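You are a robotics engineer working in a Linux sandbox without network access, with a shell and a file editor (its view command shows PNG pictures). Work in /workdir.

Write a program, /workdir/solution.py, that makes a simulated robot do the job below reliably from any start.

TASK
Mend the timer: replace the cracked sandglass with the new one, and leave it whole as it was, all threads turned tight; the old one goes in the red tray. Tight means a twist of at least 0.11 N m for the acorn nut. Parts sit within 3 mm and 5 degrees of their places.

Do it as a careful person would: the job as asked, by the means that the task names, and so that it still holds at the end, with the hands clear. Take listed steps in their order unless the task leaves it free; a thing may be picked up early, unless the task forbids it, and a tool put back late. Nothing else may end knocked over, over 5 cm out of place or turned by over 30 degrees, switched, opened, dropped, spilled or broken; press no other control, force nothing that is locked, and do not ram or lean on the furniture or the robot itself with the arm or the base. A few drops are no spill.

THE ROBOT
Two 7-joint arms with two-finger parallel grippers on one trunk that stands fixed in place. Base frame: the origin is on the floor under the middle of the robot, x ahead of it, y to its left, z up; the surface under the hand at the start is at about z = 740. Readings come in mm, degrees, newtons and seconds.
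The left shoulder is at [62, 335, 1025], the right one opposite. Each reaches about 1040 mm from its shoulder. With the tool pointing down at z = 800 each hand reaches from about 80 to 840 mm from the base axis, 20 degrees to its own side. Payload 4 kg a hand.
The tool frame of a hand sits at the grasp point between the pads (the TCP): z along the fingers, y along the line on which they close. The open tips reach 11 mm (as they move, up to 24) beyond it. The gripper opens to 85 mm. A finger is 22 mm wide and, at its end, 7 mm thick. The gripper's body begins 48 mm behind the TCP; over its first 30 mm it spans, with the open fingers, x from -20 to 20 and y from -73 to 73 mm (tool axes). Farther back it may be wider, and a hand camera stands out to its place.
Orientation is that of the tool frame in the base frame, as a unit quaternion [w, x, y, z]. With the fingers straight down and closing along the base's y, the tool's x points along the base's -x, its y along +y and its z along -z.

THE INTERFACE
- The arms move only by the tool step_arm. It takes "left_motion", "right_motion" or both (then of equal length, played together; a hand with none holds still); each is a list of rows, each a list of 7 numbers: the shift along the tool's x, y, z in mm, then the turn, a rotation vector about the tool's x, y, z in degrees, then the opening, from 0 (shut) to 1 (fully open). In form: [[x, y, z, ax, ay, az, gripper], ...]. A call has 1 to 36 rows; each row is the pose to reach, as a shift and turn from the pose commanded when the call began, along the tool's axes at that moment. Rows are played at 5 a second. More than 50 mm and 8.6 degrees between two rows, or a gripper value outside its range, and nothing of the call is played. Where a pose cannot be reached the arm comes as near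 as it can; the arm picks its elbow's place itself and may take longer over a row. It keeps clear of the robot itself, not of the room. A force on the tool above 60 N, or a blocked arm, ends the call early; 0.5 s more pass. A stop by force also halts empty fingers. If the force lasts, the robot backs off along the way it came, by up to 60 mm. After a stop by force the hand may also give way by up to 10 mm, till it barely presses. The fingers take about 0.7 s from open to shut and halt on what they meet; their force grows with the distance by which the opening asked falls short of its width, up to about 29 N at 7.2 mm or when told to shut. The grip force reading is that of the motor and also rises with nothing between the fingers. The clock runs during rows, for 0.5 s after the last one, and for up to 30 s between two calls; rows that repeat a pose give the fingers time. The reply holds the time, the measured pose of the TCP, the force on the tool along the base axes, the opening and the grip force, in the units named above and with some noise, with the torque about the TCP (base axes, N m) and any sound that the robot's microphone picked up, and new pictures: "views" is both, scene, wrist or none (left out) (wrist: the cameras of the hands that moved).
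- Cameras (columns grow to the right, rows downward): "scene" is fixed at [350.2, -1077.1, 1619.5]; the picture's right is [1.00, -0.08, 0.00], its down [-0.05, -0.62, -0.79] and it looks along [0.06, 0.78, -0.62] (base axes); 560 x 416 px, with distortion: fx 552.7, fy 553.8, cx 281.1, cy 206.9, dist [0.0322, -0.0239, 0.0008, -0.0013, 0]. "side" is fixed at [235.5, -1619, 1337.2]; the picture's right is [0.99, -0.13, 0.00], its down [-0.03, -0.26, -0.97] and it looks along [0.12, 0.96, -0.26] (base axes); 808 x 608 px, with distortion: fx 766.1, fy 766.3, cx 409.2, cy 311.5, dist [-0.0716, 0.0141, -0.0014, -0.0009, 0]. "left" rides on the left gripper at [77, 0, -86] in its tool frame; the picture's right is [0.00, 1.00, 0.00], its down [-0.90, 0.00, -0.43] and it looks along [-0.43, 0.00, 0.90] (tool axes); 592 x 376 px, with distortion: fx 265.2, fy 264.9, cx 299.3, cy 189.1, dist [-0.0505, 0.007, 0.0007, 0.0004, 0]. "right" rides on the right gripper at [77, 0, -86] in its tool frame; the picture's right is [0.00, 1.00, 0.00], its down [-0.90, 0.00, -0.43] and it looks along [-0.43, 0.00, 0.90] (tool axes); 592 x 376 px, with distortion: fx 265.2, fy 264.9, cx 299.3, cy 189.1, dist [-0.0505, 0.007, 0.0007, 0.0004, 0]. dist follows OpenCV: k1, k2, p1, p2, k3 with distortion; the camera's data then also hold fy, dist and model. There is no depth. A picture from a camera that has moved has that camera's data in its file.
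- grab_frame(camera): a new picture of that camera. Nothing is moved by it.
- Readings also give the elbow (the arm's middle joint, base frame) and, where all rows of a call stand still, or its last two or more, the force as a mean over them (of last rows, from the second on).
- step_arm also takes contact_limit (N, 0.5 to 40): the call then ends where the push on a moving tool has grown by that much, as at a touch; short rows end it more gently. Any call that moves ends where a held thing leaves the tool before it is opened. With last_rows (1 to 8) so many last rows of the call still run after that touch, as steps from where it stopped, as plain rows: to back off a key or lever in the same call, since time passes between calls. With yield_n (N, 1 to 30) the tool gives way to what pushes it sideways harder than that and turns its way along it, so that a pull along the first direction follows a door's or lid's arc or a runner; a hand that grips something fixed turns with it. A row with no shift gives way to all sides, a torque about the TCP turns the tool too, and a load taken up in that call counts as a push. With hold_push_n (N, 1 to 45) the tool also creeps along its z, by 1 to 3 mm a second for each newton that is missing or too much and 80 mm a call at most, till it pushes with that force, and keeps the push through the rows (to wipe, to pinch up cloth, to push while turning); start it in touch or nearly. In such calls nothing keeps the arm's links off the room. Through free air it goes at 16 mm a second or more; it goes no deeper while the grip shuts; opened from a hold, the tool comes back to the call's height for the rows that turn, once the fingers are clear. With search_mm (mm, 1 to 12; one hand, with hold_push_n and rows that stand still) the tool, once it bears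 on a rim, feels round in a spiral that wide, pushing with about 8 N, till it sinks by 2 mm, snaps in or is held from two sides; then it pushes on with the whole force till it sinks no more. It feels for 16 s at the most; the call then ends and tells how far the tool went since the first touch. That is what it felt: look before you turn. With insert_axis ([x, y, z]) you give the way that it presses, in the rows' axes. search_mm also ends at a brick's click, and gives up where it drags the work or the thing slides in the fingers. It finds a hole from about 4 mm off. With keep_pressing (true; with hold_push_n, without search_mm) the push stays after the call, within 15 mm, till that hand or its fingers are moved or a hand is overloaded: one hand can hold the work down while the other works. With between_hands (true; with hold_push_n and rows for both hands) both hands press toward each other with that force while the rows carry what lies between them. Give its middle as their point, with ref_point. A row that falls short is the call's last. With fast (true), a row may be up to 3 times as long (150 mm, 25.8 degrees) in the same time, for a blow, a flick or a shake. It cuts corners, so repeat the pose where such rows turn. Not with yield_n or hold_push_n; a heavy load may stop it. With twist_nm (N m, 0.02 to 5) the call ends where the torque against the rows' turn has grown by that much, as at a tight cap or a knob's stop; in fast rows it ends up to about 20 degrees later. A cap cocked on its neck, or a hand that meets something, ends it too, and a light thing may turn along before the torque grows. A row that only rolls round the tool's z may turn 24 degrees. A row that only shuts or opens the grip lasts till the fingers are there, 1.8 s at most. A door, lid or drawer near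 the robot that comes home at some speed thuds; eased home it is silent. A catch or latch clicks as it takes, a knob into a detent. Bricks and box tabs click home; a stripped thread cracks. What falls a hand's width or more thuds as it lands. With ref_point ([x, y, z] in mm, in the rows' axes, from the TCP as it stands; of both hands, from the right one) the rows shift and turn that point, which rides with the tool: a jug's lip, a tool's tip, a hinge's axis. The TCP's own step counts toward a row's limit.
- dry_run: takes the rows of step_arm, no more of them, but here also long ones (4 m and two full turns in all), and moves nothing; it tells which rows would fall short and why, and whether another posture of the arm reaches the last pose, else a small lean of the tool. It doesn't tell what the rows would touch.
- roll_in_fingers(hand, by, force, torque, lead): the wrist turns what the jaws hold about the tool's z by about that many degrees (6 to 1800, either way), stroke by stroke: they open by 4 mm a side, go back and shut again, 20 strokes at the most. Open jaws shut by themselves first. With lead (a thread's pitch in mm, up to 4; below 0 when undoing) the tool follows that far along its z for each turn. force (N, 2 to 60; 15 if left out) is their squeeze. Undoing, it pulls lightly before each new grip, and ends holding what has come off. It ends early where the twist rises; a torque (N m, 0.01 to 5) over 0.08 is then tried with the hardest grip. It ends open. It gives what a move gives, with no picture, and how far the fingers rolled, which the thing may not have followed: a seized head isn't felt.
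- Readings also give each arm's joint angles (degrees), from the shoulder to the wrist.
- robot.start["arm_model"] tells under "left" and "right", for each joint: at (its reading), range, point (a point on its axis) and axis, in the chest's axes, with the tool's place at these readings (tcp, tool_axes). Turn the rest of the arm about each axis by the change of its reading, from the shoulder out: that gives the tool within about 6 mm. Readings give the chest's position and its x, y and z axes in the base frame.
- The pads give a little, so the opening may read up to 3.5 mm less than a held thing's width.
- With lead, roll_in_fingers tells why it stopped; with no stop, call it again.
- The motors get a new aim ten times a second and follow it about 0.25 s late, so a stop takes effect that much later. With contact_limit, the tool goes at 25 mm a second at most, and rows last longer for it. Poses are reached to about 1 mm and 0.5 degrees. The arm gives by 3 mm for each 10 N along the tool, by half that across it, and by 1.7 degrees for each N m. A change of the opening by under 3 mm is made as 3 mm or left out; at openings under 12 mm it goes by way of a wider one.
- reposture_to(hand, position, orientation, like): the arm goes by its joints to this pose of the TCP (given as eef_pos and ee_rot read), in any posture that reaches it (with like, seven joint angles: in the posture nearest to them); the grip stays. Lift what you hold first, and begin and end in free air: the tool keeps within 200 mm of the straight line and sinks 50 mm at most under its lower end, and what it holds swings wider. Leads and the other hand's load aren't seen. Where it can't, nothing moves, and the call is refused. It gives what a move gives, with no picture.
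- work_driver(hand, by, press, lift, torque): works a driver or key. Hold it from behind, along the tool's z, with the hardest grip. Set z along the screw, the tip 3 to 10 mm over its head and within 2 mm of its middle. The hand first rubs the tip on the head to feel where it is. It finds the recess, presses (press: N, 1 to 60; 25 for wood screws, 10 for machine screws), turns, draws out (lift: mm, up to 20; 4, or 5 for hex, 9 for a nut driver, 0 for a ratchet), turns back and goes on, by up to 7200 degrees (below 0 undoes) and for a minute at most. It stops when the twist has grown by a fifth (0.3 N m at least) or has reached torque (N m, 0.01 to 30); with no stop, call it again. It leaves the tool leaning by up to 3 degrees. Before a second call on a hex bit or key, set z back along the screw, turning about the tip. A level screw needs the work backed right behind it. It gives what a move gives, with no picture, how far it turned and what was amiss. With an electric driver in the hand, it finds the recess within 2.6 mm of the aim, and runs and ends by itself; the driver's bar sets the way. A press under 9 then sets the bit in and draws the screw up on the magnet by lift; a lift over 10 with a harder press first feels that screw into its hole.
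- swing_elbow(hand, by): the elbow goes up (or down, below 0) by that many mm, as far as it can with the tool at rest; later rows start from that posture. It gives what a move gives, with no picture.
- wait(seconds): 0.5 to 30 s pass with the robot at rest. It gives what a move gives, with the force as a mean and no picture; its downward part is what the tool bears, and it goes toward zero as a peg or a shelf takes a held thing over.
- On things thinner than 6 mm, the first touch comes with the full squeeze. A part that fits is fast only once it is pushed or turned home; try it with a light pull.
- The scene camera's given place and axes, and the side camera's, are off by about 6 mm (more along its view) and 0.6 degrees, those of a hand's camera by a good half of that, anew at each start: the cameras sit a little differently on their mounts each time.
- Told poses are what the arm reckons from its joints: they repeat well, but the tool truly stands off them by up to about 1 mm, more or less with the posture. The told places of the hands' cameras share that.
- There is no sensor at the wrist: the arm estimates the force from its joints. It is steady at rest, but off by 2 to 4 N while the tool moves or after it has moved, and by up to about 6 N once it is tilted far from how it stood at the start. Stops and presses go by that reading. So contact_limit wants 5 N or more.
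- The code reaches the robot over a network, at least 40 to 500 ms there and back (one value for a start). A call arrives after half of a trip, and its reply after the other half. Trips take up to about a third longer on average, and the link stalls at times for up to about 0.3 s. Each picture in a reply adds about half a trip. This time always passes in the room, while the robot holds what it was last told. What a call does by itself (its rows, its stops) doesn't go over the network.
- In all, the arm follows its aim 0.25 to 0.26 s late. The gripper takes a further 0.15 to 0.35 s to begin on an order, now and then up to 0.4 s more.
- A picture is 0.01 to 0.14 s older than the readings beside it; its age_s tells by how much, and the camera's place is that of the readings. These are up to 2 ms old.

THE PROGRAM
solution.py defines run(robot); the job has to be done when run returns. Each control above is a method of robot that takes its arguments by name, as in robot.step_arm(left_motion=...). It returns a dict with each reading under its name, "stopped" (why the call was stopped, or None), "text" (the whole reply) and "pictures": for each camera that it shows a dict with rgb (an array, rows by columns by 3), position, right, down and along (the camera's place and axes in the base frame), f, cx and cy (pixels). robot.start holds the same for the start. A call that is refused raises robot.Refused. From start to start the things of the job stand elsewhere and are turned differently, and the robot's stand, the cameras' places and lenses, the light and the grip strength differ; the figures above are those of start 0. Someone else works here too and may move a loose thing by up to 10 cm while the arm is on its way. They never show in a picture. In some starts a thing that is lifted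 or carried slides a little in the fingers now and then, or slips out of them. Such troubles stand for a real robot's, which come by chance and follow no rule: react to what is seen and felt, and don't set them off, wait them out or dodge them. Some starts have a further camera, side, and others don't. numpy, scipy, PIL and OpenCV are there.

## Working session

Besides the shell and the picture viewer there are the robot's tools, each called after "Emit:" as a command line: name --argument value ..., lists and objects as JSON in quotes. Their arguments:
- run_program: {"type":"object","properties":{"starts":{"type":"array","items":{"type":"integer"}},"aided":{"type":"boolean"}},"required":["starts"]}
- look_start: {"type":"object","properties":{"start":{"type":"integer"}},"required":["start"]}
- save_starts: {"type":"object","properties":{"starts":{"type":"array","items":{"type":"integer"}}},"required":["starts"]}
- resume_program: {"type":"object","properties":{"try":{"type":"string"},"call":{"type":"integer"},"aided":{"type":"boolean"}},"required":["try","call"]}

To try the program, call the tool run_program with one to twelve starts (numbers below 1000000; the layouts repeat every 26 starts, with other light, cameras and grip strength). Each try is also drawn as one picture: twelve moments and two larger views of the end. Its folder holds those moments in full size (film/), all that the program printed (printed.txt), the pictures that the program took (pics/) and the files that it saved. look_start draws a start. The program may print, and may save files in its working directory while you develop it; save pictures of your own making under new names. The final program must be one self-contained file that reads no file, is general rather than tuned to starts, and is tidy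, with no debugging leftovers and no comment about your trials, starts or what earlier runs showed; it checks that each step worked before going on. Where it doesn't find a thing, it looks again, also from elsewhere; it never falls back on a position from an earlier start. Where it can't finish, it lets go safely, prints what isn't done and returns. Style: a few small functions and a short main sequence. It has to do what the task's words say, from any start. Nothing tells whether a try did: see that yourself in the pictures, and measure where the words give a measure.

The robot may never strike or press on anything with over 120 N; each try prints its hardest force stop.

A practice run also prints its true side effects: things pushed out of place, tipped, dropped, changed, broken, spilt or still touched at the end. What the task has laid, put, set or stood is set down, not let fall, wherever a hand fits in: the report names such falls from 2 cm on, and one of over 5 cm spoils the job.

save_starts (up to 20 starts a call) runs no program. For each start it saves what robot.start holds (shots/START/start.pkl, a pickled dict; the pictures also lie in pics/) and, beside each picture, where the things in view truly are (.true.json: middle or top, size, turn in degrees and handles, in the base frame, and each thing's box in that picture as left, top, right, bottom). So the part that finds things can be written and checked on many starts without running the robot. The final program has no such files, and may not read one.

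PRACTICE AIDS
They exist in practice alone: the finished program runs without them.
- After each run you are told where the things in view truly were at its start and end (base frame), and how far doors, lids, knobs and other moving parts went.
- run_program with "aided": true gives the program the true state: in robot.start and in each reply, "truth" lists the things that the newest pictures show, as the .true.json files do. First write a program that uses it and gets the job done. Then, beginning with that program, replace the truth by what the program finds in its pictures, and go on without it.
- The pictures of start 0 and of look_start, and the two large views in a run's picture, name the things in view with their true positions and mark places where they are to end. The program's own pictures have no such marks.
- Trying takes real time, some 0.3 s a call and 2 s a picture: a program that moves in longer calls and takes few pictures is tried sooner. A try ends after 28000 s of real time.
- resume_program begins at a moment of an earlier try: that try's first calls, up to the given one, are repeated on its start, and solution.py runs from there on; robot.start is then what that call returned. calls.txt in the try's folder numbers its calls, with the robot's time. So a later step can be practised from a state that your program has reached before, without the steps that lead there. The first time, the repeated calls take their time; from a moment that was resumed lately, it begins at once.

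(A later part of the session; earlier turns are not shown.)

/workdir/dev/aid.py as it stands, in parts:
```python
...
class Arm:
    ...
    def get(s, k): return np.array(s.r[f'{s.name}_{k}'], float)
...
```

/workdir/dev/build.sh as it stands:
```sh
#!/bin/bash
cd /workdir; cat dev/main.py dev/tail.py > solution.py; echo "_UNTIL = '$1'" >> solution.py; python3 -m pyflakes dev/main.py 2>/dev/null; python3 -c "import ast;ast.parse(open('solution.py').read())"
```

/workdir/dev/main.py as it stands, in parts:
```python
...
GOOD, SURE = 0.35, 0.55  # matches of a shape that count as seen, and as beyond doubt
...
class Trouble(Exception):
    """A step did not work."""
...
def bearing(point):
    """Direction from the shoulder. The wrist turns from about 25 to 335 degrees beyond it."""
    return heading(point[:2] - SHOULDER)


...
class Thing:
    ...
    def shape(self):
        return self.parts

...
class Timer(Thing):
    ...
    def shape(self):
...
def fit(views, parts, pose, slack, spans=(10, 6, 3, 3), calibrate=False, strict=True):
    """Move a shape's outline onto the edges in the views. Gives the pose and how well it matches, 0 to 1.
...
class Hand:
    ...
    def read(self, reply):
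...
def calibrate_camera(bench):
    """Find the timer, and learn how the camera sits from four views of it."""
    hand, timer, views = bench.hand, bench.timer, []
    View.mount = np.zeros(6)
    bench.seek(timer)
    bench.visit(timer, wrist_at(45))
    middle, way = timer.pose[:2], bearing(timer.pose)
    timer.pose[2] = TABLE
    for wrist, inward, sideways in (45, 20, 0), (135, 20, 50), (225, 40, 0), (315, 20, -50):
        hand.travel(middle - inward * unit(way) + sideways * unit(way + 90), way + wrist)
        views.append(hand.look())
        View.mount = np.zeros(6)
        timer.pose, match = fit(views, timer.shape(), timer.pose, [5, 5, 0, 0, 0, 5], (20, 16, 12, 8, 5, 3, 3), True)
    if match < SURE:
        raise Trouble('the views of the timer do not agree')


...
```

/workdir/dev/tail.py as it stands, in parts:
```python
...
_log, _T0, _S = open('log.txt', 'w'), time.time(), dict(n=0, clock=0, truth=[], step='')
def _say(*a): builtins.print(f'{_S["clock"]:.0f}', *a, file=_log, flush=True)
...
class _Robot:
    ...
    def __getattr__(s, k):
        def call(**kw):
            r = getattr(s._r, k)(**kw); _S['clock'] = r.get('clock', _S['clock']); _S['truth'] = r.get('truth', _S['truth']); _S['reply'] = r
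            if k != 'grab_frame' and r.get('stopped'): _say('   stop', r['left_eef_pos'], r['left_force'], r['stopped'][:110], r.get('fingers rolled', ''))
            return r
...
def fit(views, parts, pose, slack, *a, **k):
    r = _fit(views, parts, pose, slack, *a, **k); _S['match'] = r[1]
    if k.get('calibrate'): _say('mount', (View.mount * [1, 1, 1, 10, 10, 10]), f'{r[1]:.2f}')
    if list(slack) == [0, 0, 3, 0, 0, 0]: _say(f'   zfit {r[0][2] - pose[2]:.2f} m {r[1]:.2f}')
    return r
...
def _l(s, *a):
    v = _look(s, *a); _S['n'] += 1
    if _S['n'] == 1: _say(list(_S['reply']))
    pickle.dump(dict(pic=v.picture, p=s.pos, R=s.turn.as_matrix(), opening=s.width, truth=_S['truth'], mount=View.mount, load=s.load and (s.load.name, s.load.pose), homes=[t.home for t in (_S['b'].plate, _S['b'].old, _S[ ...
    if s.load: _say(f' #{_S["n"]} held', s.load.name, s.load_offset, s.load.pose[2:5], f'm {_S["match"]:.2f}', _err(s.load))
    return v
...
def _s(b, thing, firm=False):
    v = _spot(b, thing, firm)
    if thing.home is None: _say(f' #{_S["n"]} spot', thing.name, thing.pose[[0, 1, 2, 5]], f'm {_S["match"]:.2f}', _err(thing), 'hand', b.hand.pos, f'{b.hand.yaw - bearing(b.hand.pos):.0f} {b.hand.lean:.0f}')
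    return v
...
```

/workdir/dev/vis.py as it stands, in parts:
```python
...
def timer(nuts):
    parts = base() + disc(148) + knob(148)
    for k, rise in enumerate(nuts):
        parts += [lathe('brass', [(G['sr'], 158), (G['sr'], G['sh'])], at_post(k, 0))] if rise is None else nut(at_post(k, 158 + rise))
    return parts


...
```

```bash
cd /workdir; python3 - <<'E'
s=open('dev/main.py').read()
s=s.replace("    if match < SURE:\n        raise Trouble('the views","    if min(fit([view], timer.shape(), timer.pose, np.zeros(6), (3,))[1] for view in views) < GOOD:\n        raise Trouble('the views")
s=s.replace("timer.pose, match = fit(views, timer.shape(), timer.pose, [5, 5, 0, 0, 0, 5], (20, 16, 12, 8, 5, 3, 3), True)","timer.pose, _ = fit(views, timer.shape(), timer.pose, [5, 5, 0, 0, 0, 5], (20, 16, 12, 8, 5, 3, 3), True)")
open('dev/main.py','w').write(s)
t=open('dev/tail.py').read()
t=t.replace("if k.get('calibrate'):","if a[1:] == (True,):")
t=t.replace("f'{b.hand.yaw - bearing(b.hand.pos):.0f} {b.hand.lean:.0f}')","f'{b.hand.yaw - bearing(b.hand.pos):.0f} {b.hand.lean:.0f}', 'j3', _S.get('j3'))")
t=t.replace("_S['reply'] = r\n","_S['reply'] = r; _S['j3'] = r['left_joint angles'][2] if 'left_joint angles' in r else _S.get('j3')\n            if 'sound' in r['text'].lower() or 'heard' in r['text'].lower(): _say('   SOUND', [l for l in r['text'].split(chr(10)) if 'sound' in l.lower() or 'heard' in l.lower()])\n")
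t=t.replace("    if _S['n'] == 1: _say(list(_S['reply']))\n","")
open('dev/tail.py','w').write(t)
E
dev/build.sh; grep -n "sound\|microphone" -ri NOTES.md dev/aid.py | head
```

```text
(no output)
```

Emit:
run_program --starts '[52,55,56,57,58,61,63,65,68,73,76,24]' --aided true

```text
start 52: the program ran to its end; ended at 996 s after 528 calls; force stops 0; side effects: none; picture: runs/012_start52/film.png
truly, at the start (base frame, mm): sand timer frame middle [346.0, -36.0, 823.0], turned -133.0 degrees; new sandglass middle [542.0, 189.0, 813.0], turned 55.0 degrees; timer top plate middle [346.0, -36.0, 904.0], turned -133.0 degrees; acorn nut middle [382.0, -71.0, 909.0], turned -133.0 degrees; acorn nut middle [357.0, 12.0, 909.0], turned -133.0 degrees; acorn nut middle [298.0, -51.0, 909.0], turned -133.0 degrees; cracked sandglass middle [346.0, -36.0, 823.0], turned -133.0 degrees; red tray top [473.0, -296.0, 744.0], turned -90.0 degrees; red tray middle [473.0, -296.0, 755.0], turned -90.0 degrees; glass board middle [492.0, 192.0, 744.0], turned -80.0 degrees
truly, at the end (base frame, mm): sand timer frame middle [350.0, -8.0, 823.0], turned -139.0 degrees; new sandglass middle [350.0, -8.0, 823.0], turned -42.0 degrees; timer top plate middle [349.0, -8.0, 904.0], turned -139.0 degrees; acorn nut middle [382.0, -46.0, 909.0], turned -23.0 degrees; acorn nut middle [366.0, 39.0, 909.0], turned -20.0 degrees; acorn nut middle [301.0, -17.0, 909.0], turned -10.0 degrees; cracked sandglass middle [472.0, -297.0, 809.0], turned -86.0 degrees; red tray top [473.0, -296.0, 744.0], turned -90.0 degrees; glass board middle [492.0, 192.0, 744.0], turned -80.0 degrees; red tray middle [473.0, -296.0, 755.0], turned -90.0 degrees
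The timer is mended.

start 55: the program ran to its end; ended at 1122 s after 509 calls; force stops 0; side effects: none; picture: runs/012_start55/film.png
truly, at the start (base frame, mm): sand timer frame middle [545.0, 46.0, 823.0], turned -142.0 degrees; new sandglass middle [419.0, 290.0, 813.0], turned 127.0 degrees; timer top plate middle [545.0, 46.0, 904.0], turned -142.0 degrees; acorn nut middle [576.0, 7.0, 909.0], turned -142.0 degrees; acorn nut middle [563.0, 93.0, 909.0], turned -142.0 degrees; acorn nut middle [496.0, 39.0, 909.0], turned -142.0 degrees; cracked sandglass middle [545.0, 46.0, 823.0], turned -142.0 degrees; red tray top [448.0, -200.0, 744.0], turned -80.0 degrees; red tray middle [448.0, -200.0, 755.0], turned -80.0 degrees; duster middle [597.0, -446.0, 763.0], its own corners [[653.0, -437.0, 741.0], [600.0, -534.0, 747.0], [556.0, -532.0, 741.0], [613.0, -338.0, 749.0]], 19% lying open; glass board middle [485.0, 319.0, 744.0], turned -107.0 degrees
truly, at the end (base frame, mm): sand timer frame middle [538.0, 44.0, 823.0], turned -145.0 degrees; new sandglass middle [538.0, 44.0, 823.0], turned 137.0 degrees; timer top plate middle [538.0, 44.0, 904.0], turned -146.0 degrees; acorn nut middle [567.0, 3.0, 909.0], turned -12.0 degrees; acorn nut middle [560.0, 89.0, 909.0], turned -18.0 degrees; acorn nut middle [488.0, 40.0, 909.0], turned -15.0 degrees; cracked sandglass middle [450.0, -202.0, 809.0], turned 159.0 degrees; red tray top [448.0, -200.0, 744.0], turned -80.0 degrees; red tray middle [448.0, -200.0, 755.0], turned -80.0 degrees; sand timer leaflet middle [795.0, 198.0, 873.0], turned -95.0 degrees; glass board middle [485.0, 319.0, 744.0], turned -107.0 degrees
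The timer is mended.

start 56: the program ran to its end; ended at 1096 s after 540 calls; force stops 0; side effects: none; picture: runs/012_start56/film.png
truly, at the start (base frame, mm): sand timer frame middle [599.0, 76.0, 823.0], turned -100.0 degrees; new sandglass middle [329.0, 328.0, 765.0], turned -99.0 degrees; timer top plate middle [599.0, 76.0, 904.0], turned -100.0 degrees; acorn nut middle [649.0, 67.0, 909.0], turned -100.0 degrees; acorn nut middle [583.0, 123.0, 909.0], turned -100.0 degrees; acorn nut middle [567.0, 38.0, 909.0], turned -100.0 degrees; cracked sandglass middle [599.0, 76.0, 823.0], turned -100.0 degrees; red tray top [437.0, -210.0, 744.0], turned -107.0 degrees; red tray middle [437.0, -210.0, 755.0], turned -107.0 degrees; glass board middle [487.0, 255.0, 744.0], turned -88.0 degrees
truly, at the end (base frame, mm): sand timer frame middle [604.0, 82.0, 823.0], turned -96.0 degrees; new sandglass middle [604.0, 82.0, 823.0], turned -43.0 degrees; timer top plate middle [603.0, 83.0, 904.0], turned -96.0 degrees; acorn nut middle [653.0, 77.0, 909.0], turned 30.0 degrees; acorn nut middle [583.0, 128.0, 909.0], turned 32.0 degrees; acorn nut middle [574.0, 42.0, 909.0], turned 31.0 degrees; cracked sandglass middle [435.0, -210.0, 809.0], turned -85.0 degrees; red tray top [437.0, -210.0, 744.0], turned -107.0 degrees; sand timer leaflet middle [848.0, -31.0, 873.0], turned -85.0 degrees; glass board middle [487.0, 255.0, 744.0], turned -88.0 degrees; red tray middle [437.0, -210.0, 755.0], turned -107.0 degrees
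The timer is mended.

start 57: the program ran to its end; ended at 1229 s after 591 calls; force stops 0; side effects: none; picture: runs/012_start57/film.png
truly, at the start (base frame, mm): sand timer frame middle [377.0, 19.0, 823.0], turned -143.0 degrees; new sandglass middle [328.0, 310.0, 765.0], turned 84.0 degrees; timer top plate middle [377.0, 20.0, 904.0], turned -143.0 degrees; acorn nut middle [407.0, -21.0, 909.0], turned -143.0 degrees; acorn nut middle [396.0, 65.0, 909.0], turned -143.0 degrees; acorn nut middle [327.0, 13.0, 909.0], turned -143.0 degrees; cracked sandglass middle [377.0, 19.0, 823.0], turned -143.0 degrees; red tray top [469.0, -237.0, 744.0], turned -90.0 degrees; red tray middle [469.0, -237.0, 755.0], turned -90.0 degrees; glass board middle [482.0, 259.0, 744.0], turned -94.0 degrees
truly, at the end (base frame, mm): sand timer frame middle [387.0, 18.0, 823.0], turned -150.0 degrees; new sandglass middle [388.0, 17.0, 823.0], turned -114.0 degrees; timer top plate middle [388.0, 18.0, 904.0], turned -150.0 degrees; acorn nut middle [412.0, -26.0, 909.0], turned -23.0 degrees; acorn nut middle [412.0, 61.0, 909.0], turned -43.0 degrees; acorn nut middle [337.0, 17.0, 909.0], turned -19.0 degrees; cracked sandglass middle [468.0, -233.0, 809.0], turned 158.0 degrees; red tray top [469.0, -237.0, 744.0], turned -90.0 degrees; red tray middle [469.0, -237.0, 755.0], turned -90.0 degrees; glass board middle [482.0, 256.0, 744.0], turned -94.0 degrees; sand timer leaflet middle [803.0, 9.0, 873.0], turned -86.0 degrees
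stand_new_glass: the arm does not get there
letting go: it found no way there; nothing moved
stand_new_glass: the new sandglass has moved
screw_on: the nut has not come tight
The timer is mended.

start 58: the program ran to its end; ended at 1135 s after 518 calls; force stops 0; side effects: none; picture: runs/012_start58/film.png
truly, at the start (base frame, mm): sand timer frame middle [510.0, -5.0, 823.0], turned -70.0 degrees; new sandglass middle [375.0, 209.0, 765.0], turned -90.0 degrees; timer top plate middle [510.0, -5.0, 904.0], turned -70.0 degrees; acorn nut middle [557.0, 12.0, 909.0], turned -70.0 degrees; acorn nut middle [472.0, 27.0, 909.0], turned -70.0 degrees; acorn nut middle [502.0, -54.0, 909.0], turned -70.0 degrees; cracked sandglass middle [510.0, -5.0, 823.0], turned -70.0 degrees; red tray top [533.0, -250.0, 744.0], turned -80.0 degrees; red tray middle [533.0, -250.0, 755.0], turned -80.0 degrees
truly, at the end (base frame, mm): sand timer frame middle [513.0, -7.0, 823.0], turned -73.0 degrees; new sandglass middle [513.0, -7.0, 823.0], turned -94.0 degrees; timer top plate middle [513.0, -8.0, 904.0], turned -73.0 degrees; acorn nut middle [561.0, 7.0, 909.0], turned 50.0 degrees; acorn nut middle [476.0, 27.0, 909.0], turned 38.0 degrees; acorn nut middle [502.0, -56.0, 909.0], turned 36.0 degrees; cracked sandglass middle [537.0, -254.0, 809.0], turned -81.0 degrees; red tray top [533.0, -250.0, 744.0], turned -80.0 degrees; glass board middle [529.0, 195.0, 744.0], turned -83.0 degrees; sand timer leaflet middle [870.0, 35.0, 873.0], turned -98.0 degrees; red tray middle [533.0, -250.0, 755.0], turned -80.0 degrees
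The timer is mended.

start 61: the program ran to its end; ended at 998 s after 520 calls; force stops 0; side effects: none; picture: runs/012_start61/film.png
truly, at the start (base frame, mm): sand timer frame middle [452.0, -37.0, 823.0], turned -159.0 degrees; new sandglass middle [616.0, 194.0, 813.0], turned -19.0 degrees; timer top plate middle [451.0, -37.0, 904.0], turned -159.0 degrees; acorn nut middle [470.0, -84.0, 909.0], turned -159.0 degrees; acorn nut middle [483.0, 2.0, 909.0], turned -159.0 degrees; acorn nut middle [402.0, -30.0, 909.0], turned -159.0 degrees; cracked sandglass middle [452.0, -37.0, 823.0], turned -159.0 degrees; red tray top [538.0, -280.0, 744.0], turned -88.0 degrees; glass board middle [566.0, 198.0, 744.0], turned -90.0 degrees; red tray middle [538.0, -280.0, 755.0], turned -88.0 degrees
truly, at the end (base frame, mm): sand timer frame middle [458.0, -33.0, 823.0], turned -158.0 degrees; new sandglass middle [459.0, -34.0, 823.0], turned -14.0 degrees; timer top plate middle [459.0, -33.0, 904.0], turned -158.0 degrees; acorn nut middle [477.0, -80.0, 909.0], turned -27.0 degrees; acorn nut middle [489.0, 6.0, 909.0], turned 129.0 degrees; acorn nut middle [409.0, -26.0, 909.0], turned -17.0 degrees; cracked sandglass middle [538.0, -283.0, 809.0], turned 161.0 degrees; red tray top [538.0, -280.0, 744.0], turned -88.0 degrees; red tray middle [538.0, -280.0, 755.0], turned -88.0 degrees; glass board middle [566.0, 198.0, 744.0], turned -90.0 degrees
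screw_on: the nut is not down on the plate
The timer is mended.

start 63: the program ran to its end; ended at 1373 s after 542 calls; force stops 0; side effects: none; picture: runs/012_start63/film.png
truly, at the start (base frame, mm): sand timer frame middle [533.0, 217.0, 823.0], turned -136.0 degrees; new sandglass middle [512.0, 392.0, 813.0], turned 128.0 degrees; timer top plate middle [533.0, 217.0, 904.0], turned -136.0 degrees; acorn nut middle [567.0, 181.0, 909.0], turned -136.0 degrees; acorn nut middle [547.0, 265.0, 909.0], turned -136.0 degrees; acorn nut middle [484.0, 205.0, 909.0], turned -136.0 degrees; cracked sandglass middle [533.0, 217.0, 823.0], turned -136.0 degrees; red tray top [453.0, -61.0, 744.0], turned -59.0 degrees; red tray middle [453.0, -61.0, 755.0], turned -59.0 degrees; glass board middle [462.0, 413.0, 744.0], turned -94.0 degrees
truly, at the end (base frame, mm): sand timer frame middle [519.0, 218.0, 823.0], turned -156.0 degrees; new sandglass middle [518.0, 218.0, 823.0], turned 116.0 degrees; timer top plate middle [519.0, 218.0, 904.0], turned -156.0 degrees; acorn nut middle [539.0, 172.0, 909.0], turned -22.0 degrees; acorn nut middle [548.0, 258.0, 909.0], turned -47.0 degrees; acorn nut middle [469.0, 223.0, 909.0], turned -44.0 degrees; cracked sandglass middle [464.0, -78.0, 809.0], turned 166.0 degrees; red tray top [453.0, -61.0, 744.0], turned -59.0 degrees; red tray middle [453.0, -61.0, 755.0], turned -59.0 degrees; sand timer leaflet middle [848.0, 187.0, 873.0], turned -70.0 degrees; glass board middle [462.0, 413.0, 744.0], turned -94.0 degrees
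screw_on: the nut has not come tight
screw_on: the nut has not come tight
screw_on: the nut has not come tight
The timer is mended.

start 65: the program ran to its end; ended at 1064 s after 500 calls; force stops 0; side effects: none; picture: runs/012_start65/film.png
truly, at the start (base frame, mm): sand timer frame middle [623.0, 121.0, 823.0], turned -111.0 degrees; new sandglass middle [585.0, 364.0, 813.0], turned -143.0 degrees; timer top plate middle [623.0, 121.0, 904.0], turned -111.0 degrees; acorn nut middle [670.0, 103.0, 909.0], turned -111.0 degrees; acorn nut middle [615.0, 170.0, 909.0], turned -111.0 degrees; acorn nut middle [584.0, 89.0, 909.0], turned -111.0 degrees; cracked sandglass middle [623.0, 121.0, 823.0], turned -111.0 degrees; red tray top [522.0, -107.0, 744.0], turned -85.0 degrees; glass board middle [539.0, 340.0, 744.0], turned -80.0 degrees; red tray middle [522.0, -107.0, 755.0], turned -85.0 degrees
truly, at the end (base frame, mm): sand timer frame middle [620.0, 125.0, 823.0], turned -108.0 degrees; new sandglass middle [621.0, 125.0, 823.0], turned 139.0 degrees; timer top plate middle [621.0, 125.0, 904.0], turned -108.0 degrees; acorn nut middle [668.0, 109.0, 909.0], turned 27.0 degrees; acorn nut middle [610.0, 173.0, 909.0], turned 11.0 degrees; acorn nut middle [583.0, 91.0, 909.0], turned 32.0 degrees; cracked sandglass middle [525.0, -108.0, 809.0], turned -73.0 degrees; red tray top [522.0, -107.0, 744.0], turned -85.0 degrees; sand timer leaflet middle [851.0, 40.0, 873.0], turned -87.0 degrees; red tray middle [522.0, -107.0, 755.0], turned -85.0 degrees; glass board middle [539.0, 340.0, 744.0], turned -80.0 degrees
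calibrate_camera: the timer is nowhere to be seen
The timer is mended.

start 68: the program ran to its end; ended at 1156 s after 586 calls; force stops 0; side effects: none; picture: runs/012_start68/film.png
truly, at the start (base frame, mm): sand timer frame middle [633.0, -16.0, 823.0], turned -84.0 degrees; new sandglass middle [490.0, 102.0, 765.0], turned 13.0 degrees; timer top plate middle [633.0, -16.0, 904.0], turned -84.0 degrees; acorn nut middle [683.0, -10.0, 909.0], turned -84.0 degrees; acorn nut middle [604.0, 24.0, 909.0], turned -84.0 degrees; acorn nut middle [613.0, -62.0, 909.0], turned -84.0 degrees; cracked sandglass middle [633.0, -16.0, 823.0], turned -84.0 degrees; red tray top [511.0, -237.0, 744.0], turned -129.0 degrees; red tray middle [511.0, -237.0, 755.0], turned -129.0 degrees
truly, at the end (base frame, mm): sand timer frame middle [631.0, -21.0, 823.0], turned -83.0 degrees; new sandglass middle [631.0, -21.0, 823.0], turned -139.0 degrees; timer top plate middle [630.0, -20.0, 904.0], turned -83.0 degrees; acorn nut middle [681.0, -14.0, 909.0], turned 50.0 degrees; acorn nut middle [601.0, 19.0, 909.0], turned 52.0 degrees; acorn nut middle [611.0, -67.0, 909.0], turned 46.0 degrees; cracked sandglass middle [509.0, -238.0, 809.0], turned -84.0 degrees; red tray top [511.0, -237.0, 744.0], turned -129.0 degrees; sand timer leaflet middle [853.0, 78.0, 873.0], turned -95.0 degrees; red tray middle [511.0, -237.0, 755.0], turned -129.0 degrees; glass board middle [500.0, 260.0, 744.0], turned -83.0 degrees
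discard_old_glass: the hand does not get to the tray
replace_plate: the top plate has moved
The timer is mended.

start 73: the program ran to its end; ended at 846 s after 448 calls; force stops 0; side effects: none; picture: runs/012_start73/film.png
truly, at the start (base frame, mm): sand timer frame middle [629.0, 29.0, 823.0], turned -104.0 degrees; new sandglass middle [383.0, 270.0, 765.0], turned -81.0 degrees; timer top plate middle [629.0, 29.0, 904.0], turned -104.0 degrees; acorn nut middle [678.0, 17.0, 909.0], turned -104.0 degrees; acorn nut middle [615.0, 77.0, 909.0], turned -104.0 degrees; acorn nut middle [594.0, -7.0, 909.0], turned -104.0 degrees; cracked sandglass middle [629.0, 29.0, 823.0], turned -104.0 degrees; red tray top [493.0, -212.0, 744.0], turned -72.0 degrees; glass board middle [535.0, 300.0, 744.0], turned -90.0 degrees
truly, at the end (base frame, mm): sand timer frame middle [620.0, 32.0, 823.0], turned -96.0 degrees; new sandglass middle [620.0, 32.0, 823.0], turned -83.0 degrees; timer top plate middle [619.0, 32.0, 904.0], turned -95.0 degrees; acorn nut middle [392.0, 52.0, 751.0], turned -116.0 degrees; acorn nut middle [428.0, -124.0, 751.0], turned -67.0 degrees; acorn nut middle [405.0, 139.0, 751.0], turned -103.0 degrees; cracked sandglass middle [490.0, -211.0, 809.0], turned -79.0 degrees; red tray top [493.0, -212.0, 744.0], turned -72.0 degrees; glass board middle [535.0, 300.0, 744.0], turned -90.0 degrees
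replace_plate: the top plate does not go into its place
screw_on: the acorn nut has moved
screw_on: the acorn nut slipped out of the fingers
screw_on: the acorn nut slipped out of the fingers
screw_on: the acorn nut slipped out of the fingers
Not done: screw on, return timer

start 76: the program ran to its end; ended at 1093 s after 512 calls; force stops 0; side effects: none; picture: runs/012_start76/film.png
truly, at the start (base frame, mm): sand timer frame middle [692.0, 113.0, 823.0], turned -118.0 degrees; new sandglass middle [619.0, 334.0, 813.0], turned -120.0 degrees; timer top plate middle [692.0, 113.0, 904.0], turned -118.0 degrees; acorn nut middle [736.0, 90.0, 909.0], turned -118.0 degrees; acorn nut middle [690.0, 163.0, 909.0], turned -118.0 degrees; acorn nut middle [650.0, 87.0, 909.0], turned -118.0 degrees; cracked sandglass middle [692.0, 113.0, 823.0], turned -118.0 degrees; red tray top [574.0, -109.0, 744.0], turned -120.0 degrees; red tray middle [574.0, -109.0, 755.0], turned -120.0 degrees
truly, at the end (base frame, mm): sand timer frame middle [699.0, 120.0, 823.0], turned -108.0 degrees; new sandglass middle [698.0, 121.0, 823.0], turned -80.0 degrees; timer top plate middle [698.0, 121.0, 904.0], turned -108.0 degrees; acorn nut middle [746.0, 104.0, 909.0], turned 109.0 degrees; acorn nut middle [689.0, 169.0, 909.0], turned 21.0 degrees; acorn nut middle [662.0, 87.0, 909.0], turned 7.0 degrees; cracked sandglass middle [574.0, -107.0, 809.0], turned 169.0 degrees; red tray top [574.0, -109.0, 744.0], turned -120.0 degrees; sand timer leaflet middle [945.0, 72.0, 873.0], turned -103.0 degrees; red tray middle [574.0, -109.0, 755.0], turned -120.0 degrees; glass board middle [565.0, 352.0, 744.0], turned -95.0 degrees
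The timer is mended.

start 24: the program ran to its end; ended at 1183 s after 524 calls; force stops 0; side effects: none; picture: runs/012_start24/film.png
truly, at the start (base frame, mm): sand timer frame middle [692.0, 113.0, 823.0], turned -118.0 degrees; new sandglass middle [619.0, 334.0, 813.0], turned -120.0 degrees; timer top plate middle [692.0, 113.0, 904.0], turned -118.0 degrees; acorn nut middle [736.0, 90.0, 909.0], turned -118.0 degrees; acorn nut middle [690.0, 163.0, 909.0], turned -118.0 degrees; acorn nut middle [650.0, 87.0, 909.0], turned -118.0 degrees; cracked sandglass middle [692.0, 113.0, 823.0], turned -118.0 degrees; red tray top [574.0, -109.0, 744.0], turned -120.0 degrees; red tray middle [574.0, -109.0, 755.0], turned -120.0 degrees; glass board middle [565.0, 352.0, 744.0], turned -95.0 degrees
truly, at the end (base frame, mm): sand timer frame middle [687.0, 114.0, 823.0], turned -116.0 degrees; new sandglass middle [687.0, 114.0, 823.0], turned -87.0 degrees; timer top plate middle [688.0, 114.0, 904.0], turned -116.0 degrees; acorn nut middle [732.0, 92.0, 909.0], turned 9.0 degrees; acorn nut middle [684.0, 164.0, 909.0], turned 8.0 degrees; acorn nut middle [645.0, 86.0, 909.0], turned 7.0 degrees; cracked sandglass middle [572.0, -107.0, 809.0], turned 170.0 degrees; red tray top [574.0, -109.0, 744.0], turned -120.0 degrees; sand timer leaflet middle [945.0, 72.0, 873.0], turned -103.0 degrees; red tray middle [574.0, -109.0, 755.0], turned -120.0 degrees; glass board middle [565.0, 352.0, 744.0], turned -95.0 degrees
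unscrew: the acorn nut slipped out of the fingers
The timer is mended.
```

```bash
cd /workdir; for s in 73; do echo "--- $s"; awk '/== remove_plate/{p=1} p' runs/012_start$s/log.txt | cut -c1-200 | head -120; done
```

```text
--- 73
538 == remove_plate 1495
540  #49 spot timer [619.7  35.1 739.8  19.7] m 0.83 err [-0.4 -0.1 -0.2] tilt 0 dyaw -0.3 hand [619.6  34.8 964.2] 198 0 j3 12.6
546  #50 held top plate [ 2.9  0.3 34.9] [889.9   0.1   2.5] m 0.98 err [ 0.4 -0.3  0.4] tilt 2 dyaw -4.3
557  #51 held top plate [ 1.3  0.6 36.9] [782.3  -2.3  -0.1] m 0.97 err [-0.2  0.4 -0.2] tilt 2 dyaw -6.0
562    stop [554.4, 664.4, 781.6] [0.6, 0.5, 0.2] stopped in row 13 (left hand): the force on the tool changed by as much as was asked; the commanded pose now l 
566 == discard_old_glass 1559
571  #52 spot timer [619.2  32.7 739.8  24.2] m 0.87 err [-0.8  0.5 -0.2] tilt 0 dyaw 0.2 hand [619.4  34.5 964.1] 138 -25 j3 -12.6
572  #53 spot timer [619.3  32.6 739.8  24.3] m 0.84 err [-0.7  0.5 -0.2] tilt 0 dyaw 0.3 hand [619.6  32.7 926.4] 142 -25 j3 -11.5
578  #54 held old sandglass [-39.2   0.8  84.7] [783.    0.1   0. ] m 0.98 err [-0.3 -0.1 -1. ] tilt 0
586  #55 held old sandglass [-40.3   0.7  88.2] [941.8  -1.7   0.8] m 0.87 err [-0.9  0.  -5.3] tilt 0
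586  #55 spot tray [ 492.4 -212.2  738.5  -72.2] m 0.95 err [-0.6 -0.2 -1.5] tilt 0 hand [ 497.5 -216.1 1038.7] 180 -25 j3 -0.3
588  #56 held old sandglass [-39.4   0.8  88.5] [809.4  -0.4   0.9] m 0.75 err [-0.8  0.5 -4.6] tilt 2
597 == insert_new_glass 1624
602  #57 spot new sandglass [514.6 467.6 765.1  -0.1] m 0.95 err [-1.  -0.4 -0.9] tilt 0 hand [515.9 468.9 963.4] 180 0 j3 24.1
604  #58 spot new sandglass [514.3 467.6 765.1  -0.1] m 0.95 err [-1.3 -0.4 -0.9] tilt 0 hand [515.6 467.3 965.6] 180 -0 j3 24.3
606  #59 spot new sandglass [514.3 467.8 764.7  -0.1] m 0.96 err [-1.3 -0.2 -1.3] tilt 0 hand [514.8 467.3 906.7] 180 0 j3 24.4
612  #60 held new sandglass [-0.6 -0.7 91.3] [765.3   0.1   0.2] m 0.98 err [-1.1 -0.4 -0.7] tilt 0
618  #61 held new sandglass [-0.1 -1.1 91.3] [944.1   0.3  -0.4] m 0.78 err [-0.5  0.5  0.1] tilt 0
618  #61 spot timer [619.3  32.7 739.6  24.1] m 0.86 err [-0.8  0.6 -0.4] tilt 0 dyaw 0.1 hand [ 508.1  -17.5 1035.4] 152 -0 j3 -0.8
623  #62 held new sandglass [ 0.4 -0.9 90.9] [804.2   0.5   0. ] m 0.91 err [-0.1 -0.1  0.2] tilt 0
623  #62 spot timer [619.4  32.5 739.6  24. ] m 0.76 err [-0.7  0.4 -0.4] tilt 0 dyaw 0.0 hand [618.3  31.7 895.1] 142 0 j3 1.4
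625  #63 held new sandglass [ 0.1 -0.7 91.5] [793.4   0.5  -0.1] m 0.97 err [ 0.2 -0.2 -0.6] tilt 0
625  #63 spot timer [619.4  32.4 739.6  24. ] m 0.76 err [-0.6  0.3 -0.4] tilt 0 dyaw 0.0 hand [618.8  31.6 884.9] 142 0 j3 1.3
630    stop [618.7, 31.9, 875.0] [1.7, 1.2, 0.8] stopped in row 13 (left hand): the force on the tool changed by as much as was asked; the commanded pose now l 
630  #64 held new sandglass [ 0.1 -0.7 91.2] [783.8   0.3   0.1] m 0.97 err [ 0.2  0.1 -0.2] tilt 0
630  #64 spot timer [619.5  32.3 739.6  24.1] m 0.76 err [-0.6  0.2 -0.4] tilt 0 dyaw 0.1 hand [618.7  31.9 875. ] 142 0 j3 1.2
634 == replace_plate 1701
638  #65 spot top plate [555.6 665.  743.1  64. ] m 0.99 err [ 0.2  0.6 -0.4] tilt 0 dyaw -6.0 hand [555.7 665.9 965.3] 180 -0 j3 24.8
640  #66 spot top plate [555.4 665.3 744.1  64.2] m 0.97 err [0.  0.8 0.6] tilt 0 dyaw -5.8 hand [554.2 666.  830.7] 180 0 j3 23.8
646  #67 held top plate [-0.3 -0.3 37.7] [744.3  -0.4  -0. ] m 0.97 err [ 0.5 -0.3 -0.2] tilt 0 dyaw -5.7
653  #68 held top plate [-0.4 -0.  37.6] [925.6  -0.1  -0.2] m 0.86 err [-0.5 -0.6  0.1] tilt 0 dyaw -7.4
653  #68 spot timer [619.   31.8 739.6  24.4] m 0.92 err [-1.  -0.3 -0.4] tilt 0 dyaw 0.4 hand [629.9 151.3 963.2] 192 0 j3 14.4
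656  #69 held top plate [-0.8 -0.3 37.7] [918.7   0.3   0.2] m 0.97 err [-0.   0.1  0.2] tilt 1 dyaw -7.3
656  #69 spot timer [619.   31.8 739.6  24.4] m 0.24 err [-1.  -0.3 -0.4] tilt 0 dyaw 0.4 hand [619.9  31.5 956.4] 204 0 j3 13.9
658  #70 held top plate [-0.9  0.2 38.1] [910.2  -0.5   0.2] m 0.98 err [-0.1 -0.2  0.7] tilt 0 dyaw -7.8
658  #70 spot timer [619.   31.8 739.6  24.4] m 0.24 err [-1.  -0.3 -0.4] tilt 0 dyaw 0.4 hand [618.9  32.  948.3] 204 0 j3 13.6
662    stop [620.2, 31.3, 942.9] [1.3, 1.7, 0.3] stopped in row 9 (left hand): the force on the tool changed by as much as was asked; the commanded pose now li 
662  #71 held top plate [-0.8 -0.1 37.7] [905.2  -0.2   0.1] m 0.98 err [-0.5 -0.6  0.7] tilt 0 dyaw -7.9
662  #71 spot timer [619.   31.8 739.6  24.4] m 0.19 err [-1.  -0.3 -0.4] tilt 0 dyaw 0.4 hand [620.2  31.3 942.9] 204 -0 j3 14.3
666  #72 held top plate [-0.7  0.  37.7] [927.4   0.1  -0.1] m 0.96 err [-0.7 -0.   0.9] tilt 0 dyaw -8.0
666  #72 spot timer [619.   31.9 739.6  24.4] m 0.92 err [-1.1 -0.2 -0.4] tilt 0 dyaw 0.4 hand [629.9 151.9 965.1] 192 -0 j3 13.8
669  #73 held top plate [-0.4 -0.3 37.6] [919.9   0.1  -0. ] m 0.83 err [ 0.3 -0.1  0.4] tilt 0 dyaw -7.9
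669  #73 spot timer [619.   31.9 739.6  24.4] m 0.14 err [-1.1 -0.2 -0.4] tilt 0 dyaw 0.4 hand [620.7  31.4 957.5] 204 0 j3 13.2
670  #74 held top plate [-0.6  0.  37.7] [909.7  -0.3   0.3] m 0.97 err [-0.   0.2  0.2] tilt 0 dyaw -7.4
670  #74 spot timer [619.   31.9 739.6  24.4] m 0.16 err [-1.1 -0.2 -0.4] tilt 0 dyaw 0.4 hand [620.6  31.2 947.4] 204 0 j3 13.0
674    stop [620.4, 31.4, 942.8] [2.0, 1.6, -0.4] stopped in row 9 (left hand): the force on the tool changed by as much as was asked; the commanded pose now li 
674  #75 held top plate [-0.3 -0.2 37.8] [905.   -0.3   0.1] m 0.98 err [ 0.1 -0.5  0.5] tilt 0 dyaw -7.5
674  #75 spot timer [619.   31.9 739.6  24.4] m 0.00 err [-1.1 -0.2 -0.4] tilt 0 dyaw 0.4 hand [620.4  31.4 942.8] 204 -0 j3 13.0
678  #76 held top plate [-0.8 -0.5 38.4] [927.6   0.2  -0.3] m 0.98 err [ 0.  -0.5  0.1] tilt 0 dyaw -7.6
678  #76 spot timer [619.2  32.1 739.6  24.4] m 0.90 err [-0.9 -0.  -0.4] tilt 0 dyaw 0.4 hand [630.7 150.8 966. ] 192 -0 j3 12.3
681  #77 held top plate [-0.5 -0.4 37.5] [920.7  -0.2  -0. ] m 0.97 err [0.1 0.1 0.2] tilt 0 dyaw -7.5
681  #77 spot timer [619.2  32.1 739.6  24.4] m 0.32 err [-0.9 -0.  -0.4] tilt 0 dyaw 0.4 hand [618.5  31.7 958.2] 204 -0 j3 12.0
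682  #78 held top plate [-0.9 -0.2 37.3] [909.2   0.1   0.3] m 0.98 err [-0.7  0.2  0.7] tilt 0 dyaw -7.6
682  #78 spot timer [619.1  32.1 739.6  24.4] m 0.35 err [-1.  -0.  -0.4] tilt 0 dyaw 0.4 hand [618.3  31.9 946.5] 204 0 j3 11.8
686    stop [619.0, 31.4, 942.7] [0.7, 1.1, -0.1] stopped in row 8 (left hand): the force on the tool changed by as much as was asked; the commanded pose now li 
686  #79 held top plate [-0.7 -0.  37.8] [904.9  -0.2   0.1] m 0.98 err [-0.6 -0.6  0.4] tilt 0 dyaw -7.6
686  #79 spot timer [619.1  32.1 739.6  24.4] m 0.15 err [-1.  -0.  -0.4] tilt 0 dyaw 0.4 hand [619.   31.4 942.7] 204 -0 j3 11.8
690  #80 held top plate [-0.6 -0.3 37.8] [928.2   0.2  -0.3] m 0.98 err [-0.4 -0.   0.7] tilt 0 dyaw -8.2
690  #80 spot timer [619.2  31.8 739.6  24.3] m 0.91 err [-0.8 -0.3 -0.4] tilt 0 dyaw 0.3 hand [630.  151.5 966. ] 192 -0 j3 11.3
693  #81 held top plate [-1.  -0.1 37.5] [920.   -0.1  -0.1] m 0.86 err [-0.5  0.4  0.5] tilt 0 dyaw -7.7
693  #81 spot timer [619.2  31.8 739.6  24.3] m 0.07 err [-0.8 -0.3 -0.4] tilt 0 dyaw 0.3 hand [620.4  30.2 957.5] 204 -0 j3 10.8
694  #82 held top plate [-0.9  0.1 37.6] [909.8  -0.1  -0. ] m 0.86 err [ 0.2 -0.5  0.3] tilt 0 dyaw -7.6
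694  #82 spot timer [619.2  31.8 739.6  24.3] m 0.23 err [-0.8 -0.3 -0.4] tilt 0 dyaw 0.3 hand [620.   30.4 947.4] 204 -0 j3 10.7
698    stop [619.1, 31.0, 942.9] [1.1, 1.0, -0.6] stopped in row 9 (left hand): the force on the tool changed by as much as was asked; the commanded pose now li 
698  #83 held top plate [-0.4 -0.  37.8] [905.1  -0.2   0.2] m 0.98 err [-0.4  0.1  0.6] tilt 0 dyaw -7.7
698  #83 spot timer [619.2  31.8 739.6  24.3] m 0.14 err [-0.8 -0.3 -0.4] tilt 0 dyaw 0.3 hand [619.1  31.  942.9] 204 0 j3 10.5
702  #84 held top plate [-0.6  0.1 37.6] [927.9   0.1  -0. ] m 0.97 err [-0.3 -0.8  0.4] tilt 0 dyaw -7.7
702  #84 spot timer [619.   31.8 739.6  24.4] m 0.92 err [-1.  -0.3 -0.4] tilt 0 dyaw 0.4 hand [630.4 151.3 965.5] 192 0 j3 10.0
705  #85 held top plate [-0.4 -0.1 37.6] [919.7  -0.1   0. ] m 0.87 err [-0.5  0.   0.2] tilt 0 dyaw -7.3
705  #85 spot timer [619.   31.8 739.6  24.4] m 0.32 err [-1.  -0.3 -0.4] tilt 0 dyaw 0.4 hand [618.9  32.9 957.3] 204 0 j3 9.8
706  #86 held top plate [-0.6 -0.2 37.6] [909.9  -0.2   0.1] m 0.98 err [-0.1  0.1  0.4] tilt 0 dyaw -7.3
706  #86 spot timer [619.   31.8 739.6  24.4] m 0.21 err [-1.  -0.3 -0.4] tilt 0 dyaw 0.4 hand [619.5  32.8 947.5] 204 0 j3 9.7
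710    stop [619.5, 32.9, 942.8] [1.4, 0.5, 0.5] stopped in row 9 (left hand): the force on the tool changed by as much as was asked; the commanded pose now li 
710  #87 held top plate [-0.4 -0.  37.7] [905.1  -0.2   0.1] m 0.98 err [0.1 0.1 0.6] tilt 0 dyaw -7.8
710  #87 spot timer [619.   31.8 739.6  24.4] m 0.28 err [-1.  -0.3 -0.4] tilt 0 dyaw 0.4 hand [619.5  32.9 942.8] 204 0 j3 9.5
710 !! replace_plate: the top plate does not go into its place
722  #88 held top plate [-0.7 -0.4 37.8] [783.7   0.    0.2] m 0.98 err [ 0.  -0.2  0.2] tilt 0 dyaw -7.4
728    stop [621.5, 504.1, 781.9] [2.8, 1.5, 0.5] stopped in row 14 (left hand): the force on the tool changed by as much as was asked; the commanded pose now l 
742  #89 spot top plate [620.3 503.8 743.4  52.9] m 0.86 err [-0.6 -0.1 -0.1] tilt 0 dyaw -0.1 hand [619.9 505.4 963.6] 178 0 j3 11.2
744  #90 spot top plate [620.7 503.6 743.8  52.8] m 0.98 err [-0.2 -0.3  0.3] tilt 0 dyaw -0.2 hand [620.2 503.5 831.2] 186 -0 j3 11.6
750  #91 held top plate [ 0.2  0.1 38.4] [744.3  -0.1   0.1] m 0.99 err [ 0.2  0.1 -0.2] tilt 0 dyaw 0.2
756  #92 held top plate [ 0.  -0.5 37.9] [927.3  -0.1  -0.2] m 0.98 err [ 0.1 -0.6  0.8] tilt 0 dyaw 0.6
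756  #92 spot timer [618.9  32.  739.6  24.4] m 0.90 err [-1.2 -0.1 -0.4] tilt 0 dyaw 0.4 hand [629.1 150.  965.2] 192 -0 j3 5.7
760  #93 held top plate [ 0.2 -0.4 38.2] [919.5  -0.1  -0.2] m 0.94 err [ 0.  0. -0.] tilt 0 dyaw 0.3
760  #93 spot timer [618.9  32.  739.6  24.4] m 0.07 err [-1.2 -0.1 -0.4] tilt 0 dyaw 0.4 hand [618.9  31.6 957.7] 202 0 j3 5.6
761  #94 held top plate [ 0.2 -0.4 38.4] [909.3   0.3   0.2] m 0.97 err [ 0.   0.3 -0.2] tilt 1 dyaw 0.4
761  #94 spot timer [618.9  32.  739.6  24.4] m 0.37 err [-1.2 -0.1 -0.4] tilt 0 dyaw 0.4 hand [618.   30.8 947.7] 202 1 j3 5.5
768    stop [618.6, 31.5, 926.5] [0.5, 0.9, 0.9] stopped in row 25 (left hand): the force on the tool changed by as much as was asked; the commanded pose now l 
768  #95 held top plate [ 0.2  0.2 38.5] [888.   -0.    0.2] m 0.95 err [-0.2 -0.7  0.5] tilt 0 dyaw -0.2
768  #95 spot timer [618.9  32.  739.6  24.4] m 0.08 err [-1.2 -0.1 -0.4] tilt 0 dyaw 0.4 hand [618.6  31.5 926.5] 202 0 j3 5.4
772 == screw_on 2006
774  #96 spot acorn nut [ 390.8  -35.2  751.9 -167.5] m 0.85 err [-1.2  0.8  1.4] tilt 0 hand [391.3 -34.2 965.3] 180 0 j3 -6.5
776  search acorn nut 1 True [ 455.7  -83.6  750.4    0.     0.  -167.5] m 0.94 err [-1.3  0.4 -0.1] tilt 0
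776  #97 spot acorn nut [ 455.7  -83.6  750.4 -167.5] m 0.94 err [-1.3  0.4 -0.1] tilt 0 hand [391.1 -35.  816.7] 180 0 j3 -5.7
776 !! screw_on: the acorn nut has moved
786  search acorn nut 1 True [ 467.4  -91.6  750.5    0.     0.  -167.5] m 0.83 err [-0.6  0.4 -0. ] tilt 0
786  #98 spot acorn nut [ 467.4  -91.6  750.5 -167.5] m 0.83 err [-0.6  0.4 -0. ] tilt 0 hand [456.  -83.7 964.2] 180 0 j3 -8.5
788  #99 spot acorn nut [ 467.1  -91.2  750.5 -167.5] m 0.74 err [-0.9  0.8 -0. ] tilt 0 hand [468.1 -91.  965.7] 180 0 j3 -8.5
790  #100 spot acorn nut [ 467.1  -91.7  750.4 -167.5] m 0.93 err [-0.9  0.3 -0.1] tilt 0 hand [466.8 -91.4 814.5] 180 0 j3 -7.6
795  #101 held acorn nut [-0.6  0.  15.4] [750.4   0.    0. ] m 0.93 err [-0.9  0.1 -0.1] tilt 0
797    stop [467.5, -92.7, 847.3] [1.4, 0.7, -1.6] stopped in row 5 (left hand): the held thing left the tool; the commanded pose is now the measured one 
797 !! screw_on: the acorn nut slipped out of the fingers
807  search acorn nut 1 True [ 477.1  -77.2  750.5    0.     0.  -167.6] m 0.81 err [-0.9  0.8 -0. ] tilt 0
807  #102 spot acorn nut [ 477.1  -77.2  750.5 -167.6] m 0.81 err [-0.9  0.8 -0. ] tilt 0 hand [467.2 -92.7 964.7] 180 -0 j3 -9.4
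808  #103 spot acorn nut [ 477.6  -77.   750.5 -167.6] m 0.85 err [-0.4  1.  -0. ] tilt 0 hand [477.2 -76.2 965.3] 180 -0 j3 -9.1
810  #104 spot acorn nut [ 477.4  -77.9  750.4 -167.6] m 0.93 err [-0.6  0.1 -0.1] tilt 0 hand [476.8 -77.5 815.1] 180 0 j3 -8.1
816  #105 held acorn nut [-0.1 -0.2 14.7] [750.4   0.    0. ] m 0.93 err [-0.8  0.1 -0.1] tilt 0
819    SOUND ['heard: thud']
819    stop [477.4, -78.1, 912.5] [0.9, 0.9, -1.1] stopped in row 8 (left hand): the held thing left the tool; the commanded pose is now the measured one 
819 !! screw_on: the acorn nut slipped out of the fingers
828  search acorn nut 1 True [ 420.7 -114.   750.5    0.     0.  -167.6] m 0.19 err [-6.3 -3.  -0. ] tilt 90
828  #106 spot acorn nut [ 420.7 -114.   750.5 -167.6] m 0.19 err [-6.3 -3.  -0. ] tilt 90 hand [477.9 -78.1 963.8] 180 -0 j3 -7.8
829  #107 spot acorn nut [ 422.9 -111.9  750.5 -167.6] m 0.52 err [-4.1 -0.9 -0. ] tilt 90 hand [ 420.1 -113.2  966.4] 180 -0 j3 -9.7
832  #108 spot acorn nut [ 421.4 -111.1  750.5 -167.6] m 0.51 err [-5.6 -0.1 -0. ] tilt 90 hand [ 422.8 -111.7  814.9] 180 0 j3 -8.6
837  #109 held acorn nut [ 3.3  2.7 14.8] [750.5   0.    0. ] m 0.40 err [-2.9 -0.7 -0. ] tilt 90
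839    stop [421.9, -110.5, 841.3] [0.2, 1.3, -1.0] stopped in row 4 (left hand): the held thing left the tool; the commanded pose is now the measured one 
839 !! screw_on: the acorn nut slipped out of the fingers
846 !! Not done: screw on, return timer
```

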